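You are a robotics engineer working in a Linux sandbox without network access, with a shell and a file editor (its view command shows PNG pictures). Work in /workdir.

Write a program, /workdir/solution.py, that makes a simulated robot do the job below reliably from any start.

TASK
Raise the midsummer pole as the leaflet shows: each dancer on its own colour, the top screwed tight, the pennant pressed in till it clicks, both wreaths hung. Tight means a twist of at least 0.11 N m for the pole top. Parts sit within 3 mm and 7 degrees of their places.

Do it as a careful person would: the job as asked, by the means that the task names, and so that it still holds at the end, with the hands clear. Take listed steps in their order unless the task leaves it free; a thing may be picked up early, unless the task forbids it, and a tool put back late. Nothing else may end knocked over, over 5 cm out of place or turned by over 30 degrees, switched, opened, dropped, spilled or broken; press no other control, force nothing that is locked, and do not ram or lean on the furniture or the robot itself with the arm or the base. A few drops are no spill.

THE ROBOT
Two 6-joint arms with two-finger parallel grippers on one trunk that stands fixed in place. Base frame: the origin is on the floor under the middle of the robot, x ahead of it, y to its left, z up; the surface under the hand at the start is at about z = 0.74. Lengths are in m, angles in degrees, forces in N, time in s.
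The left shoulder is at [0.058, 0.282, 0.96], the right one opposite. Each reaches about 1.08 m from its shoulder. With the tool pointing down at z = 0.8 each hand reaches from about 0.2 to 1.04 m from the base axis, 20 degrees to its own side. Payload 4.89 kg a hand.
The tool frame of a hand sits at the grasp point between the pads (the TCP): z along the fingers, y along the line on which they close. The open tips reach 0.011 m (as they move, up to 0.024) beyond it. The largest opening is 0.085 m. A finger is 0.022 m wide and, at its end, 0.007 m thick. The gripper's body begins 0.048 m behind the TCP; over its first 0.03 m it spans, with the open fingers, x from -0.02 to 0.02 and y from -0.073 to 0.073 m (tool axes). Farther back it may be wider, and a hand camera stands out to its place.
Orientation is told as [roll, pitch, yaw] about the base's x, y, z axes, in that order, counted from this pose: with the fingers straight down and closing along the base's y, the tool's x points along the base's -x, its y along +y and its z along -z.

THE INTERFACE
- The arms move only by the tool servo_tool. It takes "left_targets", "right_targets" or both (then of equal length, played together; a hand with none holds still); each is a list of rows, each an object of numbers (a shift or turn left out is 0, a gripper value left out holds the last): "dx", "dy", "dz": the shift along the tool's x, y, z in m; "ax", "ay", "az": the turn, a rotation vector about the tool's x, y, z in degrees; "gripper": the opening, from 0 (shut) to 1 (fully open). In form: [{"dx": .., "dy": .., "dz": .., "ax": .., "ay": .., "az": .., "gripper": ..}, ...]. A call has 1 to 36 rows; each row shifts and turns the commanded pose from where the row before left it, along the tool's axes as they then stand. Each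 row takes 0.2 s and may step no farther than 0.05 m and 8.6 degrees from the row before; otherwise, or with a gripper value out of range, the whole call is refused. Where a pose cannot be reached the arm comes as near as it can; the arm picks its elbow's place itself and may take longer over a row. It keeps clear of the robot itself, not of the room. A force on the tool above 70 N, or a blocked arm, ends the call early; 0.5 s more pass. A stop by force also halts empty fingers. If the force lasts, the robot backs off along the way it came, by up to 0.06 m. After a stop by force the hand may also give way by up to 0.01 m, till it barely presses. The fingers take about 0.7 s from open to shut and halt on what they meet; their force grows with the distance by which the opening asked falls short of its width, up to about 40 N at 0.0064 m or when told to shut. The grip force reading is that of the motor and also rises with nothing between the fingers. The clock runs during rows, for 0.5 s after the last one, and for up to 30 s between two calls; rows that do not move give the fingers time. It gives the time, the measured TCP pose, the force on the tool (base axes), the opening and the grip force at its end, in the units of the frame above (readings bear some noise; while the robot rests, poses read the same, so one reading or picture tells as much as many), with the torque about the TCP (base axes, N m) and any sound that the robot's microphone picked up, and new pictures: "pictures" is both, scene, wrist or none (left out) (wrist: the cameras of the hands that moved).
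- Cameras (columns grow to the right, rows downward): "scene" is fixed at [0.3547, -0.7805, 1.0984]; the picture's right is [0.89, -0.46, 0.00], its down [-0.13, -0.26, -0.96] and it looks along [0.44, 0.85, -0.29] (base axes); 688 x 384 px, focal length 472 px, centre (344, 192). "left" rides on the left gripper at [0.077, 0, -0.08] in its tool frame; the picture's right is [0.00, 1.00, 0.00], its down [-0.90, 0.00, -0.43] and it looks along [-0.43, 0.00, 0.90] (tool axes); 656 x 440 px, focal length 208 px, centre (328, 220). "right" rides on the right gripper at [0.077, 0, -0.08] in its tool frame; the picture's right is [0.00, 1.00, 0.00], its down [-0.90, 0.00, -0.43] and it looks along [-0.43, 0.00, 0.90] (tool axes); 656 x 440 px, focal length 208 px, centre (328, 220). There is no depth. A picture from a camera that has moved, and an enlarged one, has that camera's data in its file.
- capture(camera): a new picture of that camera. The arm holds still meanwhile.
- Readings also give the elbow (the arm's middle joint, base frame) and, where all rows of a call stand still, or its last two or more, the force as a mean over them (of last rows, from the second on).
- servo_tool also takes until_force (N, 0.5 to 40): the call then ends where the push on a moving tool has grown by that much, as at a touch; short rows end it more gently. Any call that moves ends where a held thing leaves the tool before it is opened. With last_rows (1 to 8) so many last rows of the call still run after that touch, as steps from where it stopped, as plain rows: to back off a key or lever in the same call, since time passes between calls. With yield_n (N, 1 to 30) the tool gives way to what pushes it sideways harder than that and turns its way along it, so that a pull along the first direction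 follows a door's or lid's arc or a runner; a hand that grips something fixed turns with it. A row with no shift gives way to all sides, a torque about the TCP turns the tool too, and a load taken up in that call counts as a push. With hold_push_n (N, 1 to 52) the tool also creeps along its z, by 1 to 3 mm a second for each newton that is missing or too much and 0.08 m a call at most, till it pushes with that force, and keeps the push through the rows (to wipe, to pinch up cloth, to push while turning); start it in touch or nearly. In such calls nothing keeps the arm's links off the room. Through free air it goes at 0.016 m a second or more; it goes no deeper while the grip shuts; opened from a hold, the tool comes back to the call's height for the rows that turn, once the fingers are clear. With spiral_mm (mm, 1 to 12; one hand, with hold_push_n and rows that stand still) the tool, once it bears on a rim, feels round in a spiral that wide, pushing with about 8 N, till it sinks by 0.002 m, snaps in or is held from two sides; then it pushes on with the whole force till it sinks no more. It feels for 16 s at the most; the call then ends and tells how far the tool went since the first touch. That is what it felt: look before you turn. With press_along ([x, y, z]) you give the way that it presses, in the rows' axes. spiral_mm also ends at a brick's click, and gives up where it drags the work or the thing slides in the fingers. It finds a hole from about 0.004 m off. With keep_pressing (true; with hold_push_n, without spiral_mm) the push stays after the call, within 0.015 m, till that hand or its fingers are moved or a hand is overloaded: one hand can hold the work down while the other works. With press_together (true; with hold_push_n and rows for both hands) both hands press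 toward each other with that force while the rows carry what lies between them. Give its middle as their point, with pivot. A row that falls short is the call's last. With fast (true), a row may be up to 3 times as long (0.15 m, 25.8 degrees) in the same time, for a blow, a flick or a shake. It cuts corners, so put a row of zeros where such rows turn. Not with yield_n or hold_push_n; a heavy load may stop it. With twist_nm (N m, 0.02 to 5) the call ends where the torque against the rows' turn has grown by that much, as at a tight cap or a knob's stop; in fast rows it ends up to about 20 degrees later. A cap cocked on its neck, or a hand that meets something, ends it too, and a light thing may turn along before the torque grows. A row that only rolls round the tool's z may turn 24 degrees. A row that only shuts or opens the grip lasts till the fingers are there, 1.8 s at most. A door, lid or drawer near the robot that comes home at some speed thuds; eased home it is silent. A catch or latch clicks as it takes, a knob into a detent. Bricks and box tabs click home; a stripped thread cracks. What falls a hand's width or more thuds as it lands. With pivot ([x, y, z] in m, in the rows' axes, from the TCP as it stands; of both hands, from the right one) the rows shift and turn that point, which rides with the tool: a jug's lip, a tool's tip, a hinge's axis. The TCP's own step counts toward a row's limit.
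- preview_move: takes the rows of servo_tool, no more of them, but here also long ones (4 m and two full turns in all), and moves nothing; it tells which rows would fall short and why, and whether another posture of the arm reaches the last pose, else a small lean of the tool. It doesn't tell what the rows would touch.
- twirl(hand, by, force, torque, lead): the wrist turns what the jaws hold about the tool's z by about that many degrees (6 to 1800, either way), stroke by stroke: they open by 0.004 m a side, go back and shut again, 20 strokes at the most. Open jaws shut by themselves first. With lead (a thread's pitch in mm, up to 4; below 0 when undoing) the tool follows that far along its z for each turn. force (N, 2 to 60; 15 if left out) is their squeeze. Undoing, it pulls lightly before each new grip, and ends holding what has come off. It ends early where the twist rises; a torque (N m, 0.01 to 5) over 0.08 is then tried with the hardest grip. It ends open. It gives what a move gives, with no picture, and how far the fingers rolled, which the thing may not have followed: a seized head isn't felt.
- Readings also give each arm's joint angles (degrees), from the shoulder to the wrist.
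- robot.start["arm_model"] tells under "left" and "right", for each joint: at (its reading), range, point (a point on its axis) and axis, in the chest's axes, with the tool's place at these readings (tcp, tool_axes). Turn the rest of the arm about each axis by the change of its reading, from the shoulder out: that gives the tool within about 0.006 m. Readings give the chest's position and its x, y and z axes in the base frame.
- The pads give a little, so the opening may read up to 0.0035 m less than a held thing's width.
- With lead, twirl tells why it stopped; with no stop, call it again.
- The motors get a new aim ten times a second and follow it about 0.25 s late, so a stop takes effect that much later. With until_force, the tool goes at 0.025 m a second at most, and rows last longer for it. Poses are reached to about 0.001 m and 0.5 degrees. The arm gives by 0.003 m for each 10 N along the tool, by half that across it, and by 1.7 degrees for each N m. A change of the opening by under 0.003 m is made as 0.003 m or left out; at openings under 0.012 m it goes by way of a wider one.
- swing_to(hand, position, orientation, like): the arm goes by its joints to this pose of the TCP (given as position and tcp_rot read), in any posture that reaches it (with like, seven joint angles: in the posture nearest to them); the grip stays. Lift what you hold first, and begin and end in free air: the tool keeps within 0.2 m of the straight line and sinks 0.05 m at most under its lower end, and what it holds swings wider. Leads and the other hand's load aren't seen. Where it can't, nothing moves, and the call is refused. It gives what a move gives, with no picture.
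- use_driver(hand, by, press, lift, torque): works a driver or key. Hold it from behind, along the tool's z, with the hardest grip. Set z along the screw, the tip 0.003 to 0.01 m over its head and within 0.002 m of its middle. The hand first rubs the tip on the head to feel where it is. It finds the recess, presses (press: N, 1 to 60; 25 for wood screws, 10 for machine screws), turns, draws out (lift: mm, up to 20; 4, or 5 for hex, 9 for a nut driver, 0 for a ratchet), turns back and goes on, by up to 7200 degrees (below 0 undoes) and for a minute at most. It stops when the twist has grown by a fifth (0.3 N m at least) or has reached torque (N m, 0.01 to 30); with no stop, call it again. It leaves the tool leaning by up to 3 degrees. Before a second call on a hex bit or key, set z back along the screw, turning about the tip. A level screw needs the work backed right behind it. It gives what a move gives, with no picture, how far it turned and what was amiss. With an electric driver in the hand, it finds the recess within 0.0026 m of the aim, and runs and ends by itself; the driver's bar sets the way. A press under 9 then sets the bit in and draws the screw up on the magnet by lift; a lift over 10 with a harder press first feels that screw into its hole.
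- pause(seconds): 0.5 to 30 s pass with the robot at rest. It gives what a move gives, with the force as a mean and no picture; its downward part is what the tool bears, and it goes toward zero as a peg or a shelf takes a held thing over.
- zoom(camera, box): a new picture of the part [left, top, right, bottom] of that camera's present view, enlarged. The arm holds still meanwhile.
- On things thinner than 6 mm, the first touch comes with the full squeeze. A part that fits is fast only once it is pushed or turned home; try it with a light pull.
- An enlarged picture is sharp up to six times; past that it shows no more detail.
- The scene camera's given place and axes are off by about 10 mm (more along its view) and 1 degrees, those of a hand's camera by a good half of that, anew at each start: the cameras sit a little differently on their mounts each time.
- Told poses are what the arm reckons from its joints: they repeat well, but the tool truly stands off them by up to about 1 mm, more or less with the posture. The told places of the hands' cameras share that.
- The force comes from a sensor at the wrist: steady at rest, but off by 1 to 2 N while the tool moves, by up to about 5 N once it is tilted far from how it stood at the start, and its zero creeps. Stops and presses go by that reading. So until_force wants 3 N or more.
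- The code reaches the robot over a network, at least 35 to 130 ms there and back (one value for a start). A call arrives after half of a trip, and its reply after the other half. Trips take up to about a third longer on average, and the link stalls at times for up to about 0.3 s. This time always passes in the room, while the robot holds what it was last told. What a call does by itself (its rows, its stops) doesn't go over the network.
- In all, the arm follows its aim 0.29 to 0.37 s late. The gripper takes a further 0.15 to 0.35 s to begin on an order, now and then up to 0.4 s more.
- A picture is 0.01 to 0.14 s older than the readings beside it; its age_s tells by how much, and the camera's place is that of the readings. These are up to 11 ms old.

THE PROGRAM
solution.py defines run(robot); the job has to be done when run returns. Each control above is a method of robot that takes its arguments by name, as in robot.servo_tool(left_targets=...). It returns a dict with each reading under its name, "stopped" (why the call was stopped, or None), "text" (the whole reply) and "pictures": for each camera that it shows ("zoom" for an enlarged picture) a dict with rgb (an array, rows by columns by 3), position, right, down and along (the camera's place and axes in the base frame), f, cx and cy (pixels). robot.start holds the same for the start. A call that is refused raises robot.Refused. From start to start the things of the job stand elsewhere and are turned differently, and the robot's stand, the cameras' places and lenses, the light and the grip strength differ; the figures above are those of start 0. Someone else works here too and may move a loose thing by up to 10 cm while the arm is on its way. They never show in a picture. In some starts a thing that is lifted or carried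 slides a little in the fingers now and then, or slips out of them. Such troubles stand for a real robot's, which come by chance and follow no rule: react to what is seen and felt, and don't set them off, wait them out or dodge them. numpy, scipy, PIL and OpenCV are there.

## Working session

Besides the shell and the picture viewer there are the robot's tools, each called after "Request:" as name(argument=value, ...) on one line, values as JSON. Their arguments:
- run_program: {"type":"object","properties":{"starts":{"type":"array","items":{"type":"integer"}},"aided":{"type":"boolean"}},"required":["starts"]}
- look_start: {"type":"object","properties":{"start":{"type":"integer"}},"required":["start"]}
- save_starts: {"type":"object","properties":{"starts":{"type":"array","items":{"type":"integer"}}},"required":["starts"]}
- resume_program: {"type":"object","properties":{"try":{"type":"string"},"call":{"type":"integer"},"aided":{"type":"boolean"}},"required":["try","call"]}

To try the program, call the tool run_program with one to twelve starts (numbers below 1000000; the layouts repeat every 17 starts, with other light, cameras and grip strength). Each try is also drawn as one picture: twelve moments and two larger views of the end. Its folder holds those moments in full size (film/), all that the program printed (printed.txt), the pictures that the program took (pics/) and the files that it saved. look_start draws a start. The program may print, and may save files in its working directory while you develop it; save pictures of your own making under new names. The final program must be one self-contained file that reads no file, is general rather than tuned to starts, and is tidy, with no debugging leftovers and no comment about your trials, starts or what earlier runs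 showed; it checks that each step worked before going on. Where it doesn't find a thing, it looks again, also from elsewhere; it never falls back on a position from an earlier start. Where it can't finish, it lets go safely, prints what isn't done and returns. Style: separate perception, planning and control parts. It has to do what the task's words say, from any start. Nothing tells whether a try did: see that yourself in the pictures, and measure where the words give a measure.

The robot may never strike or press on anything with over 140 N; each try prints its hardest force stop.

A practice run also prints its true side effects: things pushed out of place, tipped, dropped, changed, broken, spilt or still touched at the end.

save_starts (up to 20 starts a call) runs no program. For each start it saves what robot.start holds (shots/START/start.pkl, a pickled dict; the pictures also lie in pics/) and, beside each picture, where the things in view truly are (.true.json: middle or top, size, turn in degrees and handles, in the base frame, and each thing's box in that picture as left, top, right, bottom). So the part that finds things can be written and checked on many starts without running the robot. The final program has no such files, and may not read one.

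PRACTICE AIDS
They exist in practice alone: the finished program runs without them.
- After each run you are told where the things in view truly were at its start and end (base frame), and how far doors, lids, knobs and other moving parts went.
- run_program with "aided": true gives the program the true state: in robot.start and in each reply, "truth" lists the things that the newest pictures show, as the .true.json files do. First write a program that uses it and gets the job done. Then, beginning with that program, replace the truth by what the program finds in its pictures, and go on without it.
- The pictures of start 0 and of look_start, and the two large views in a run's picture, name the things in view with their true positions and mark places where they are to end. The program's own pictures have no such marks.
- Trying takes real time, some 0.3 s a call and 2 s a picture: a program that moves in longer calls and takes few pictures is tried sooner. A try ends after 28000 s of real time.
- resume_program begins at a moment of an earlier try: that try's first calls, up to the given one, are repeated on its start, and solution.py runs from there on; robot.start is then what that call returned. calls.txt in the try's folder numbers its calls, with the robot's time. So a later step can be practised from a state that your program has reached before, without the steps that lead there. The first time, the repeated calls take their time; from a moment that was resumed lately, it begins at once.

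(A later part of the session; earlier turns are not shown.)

View /workdir/tmp/m.png

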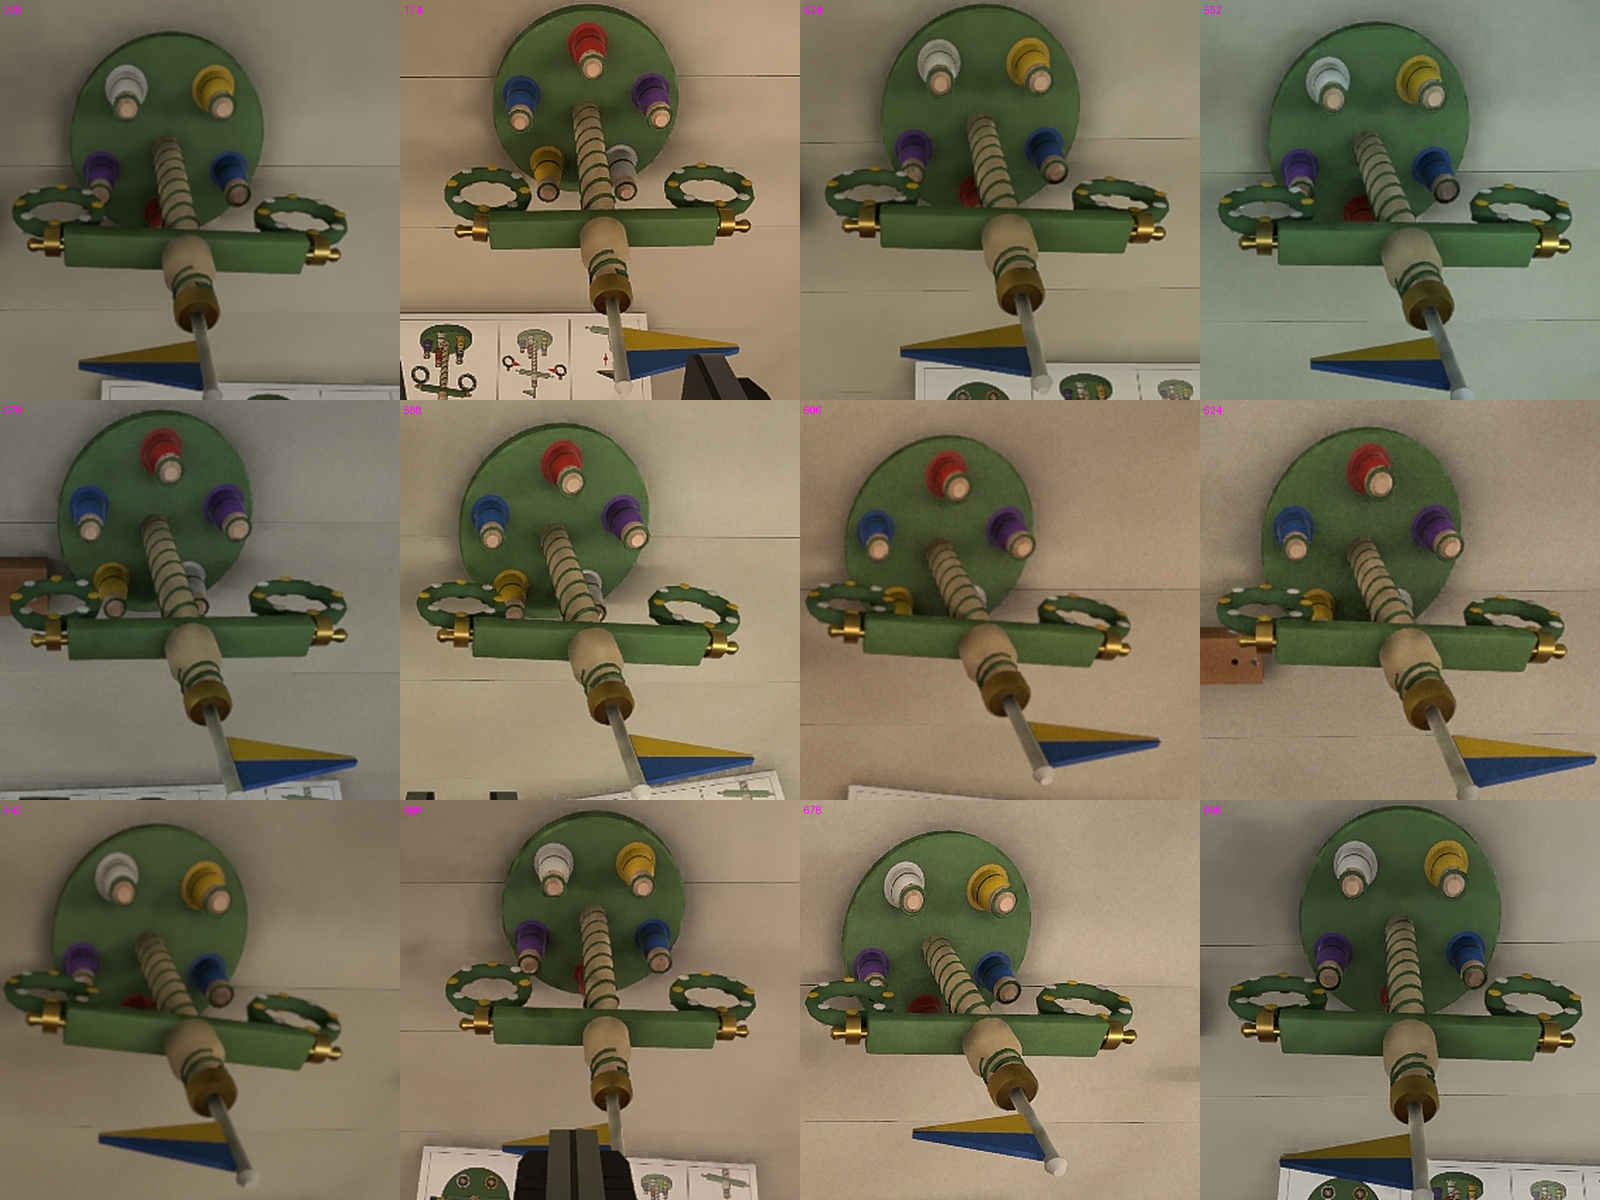

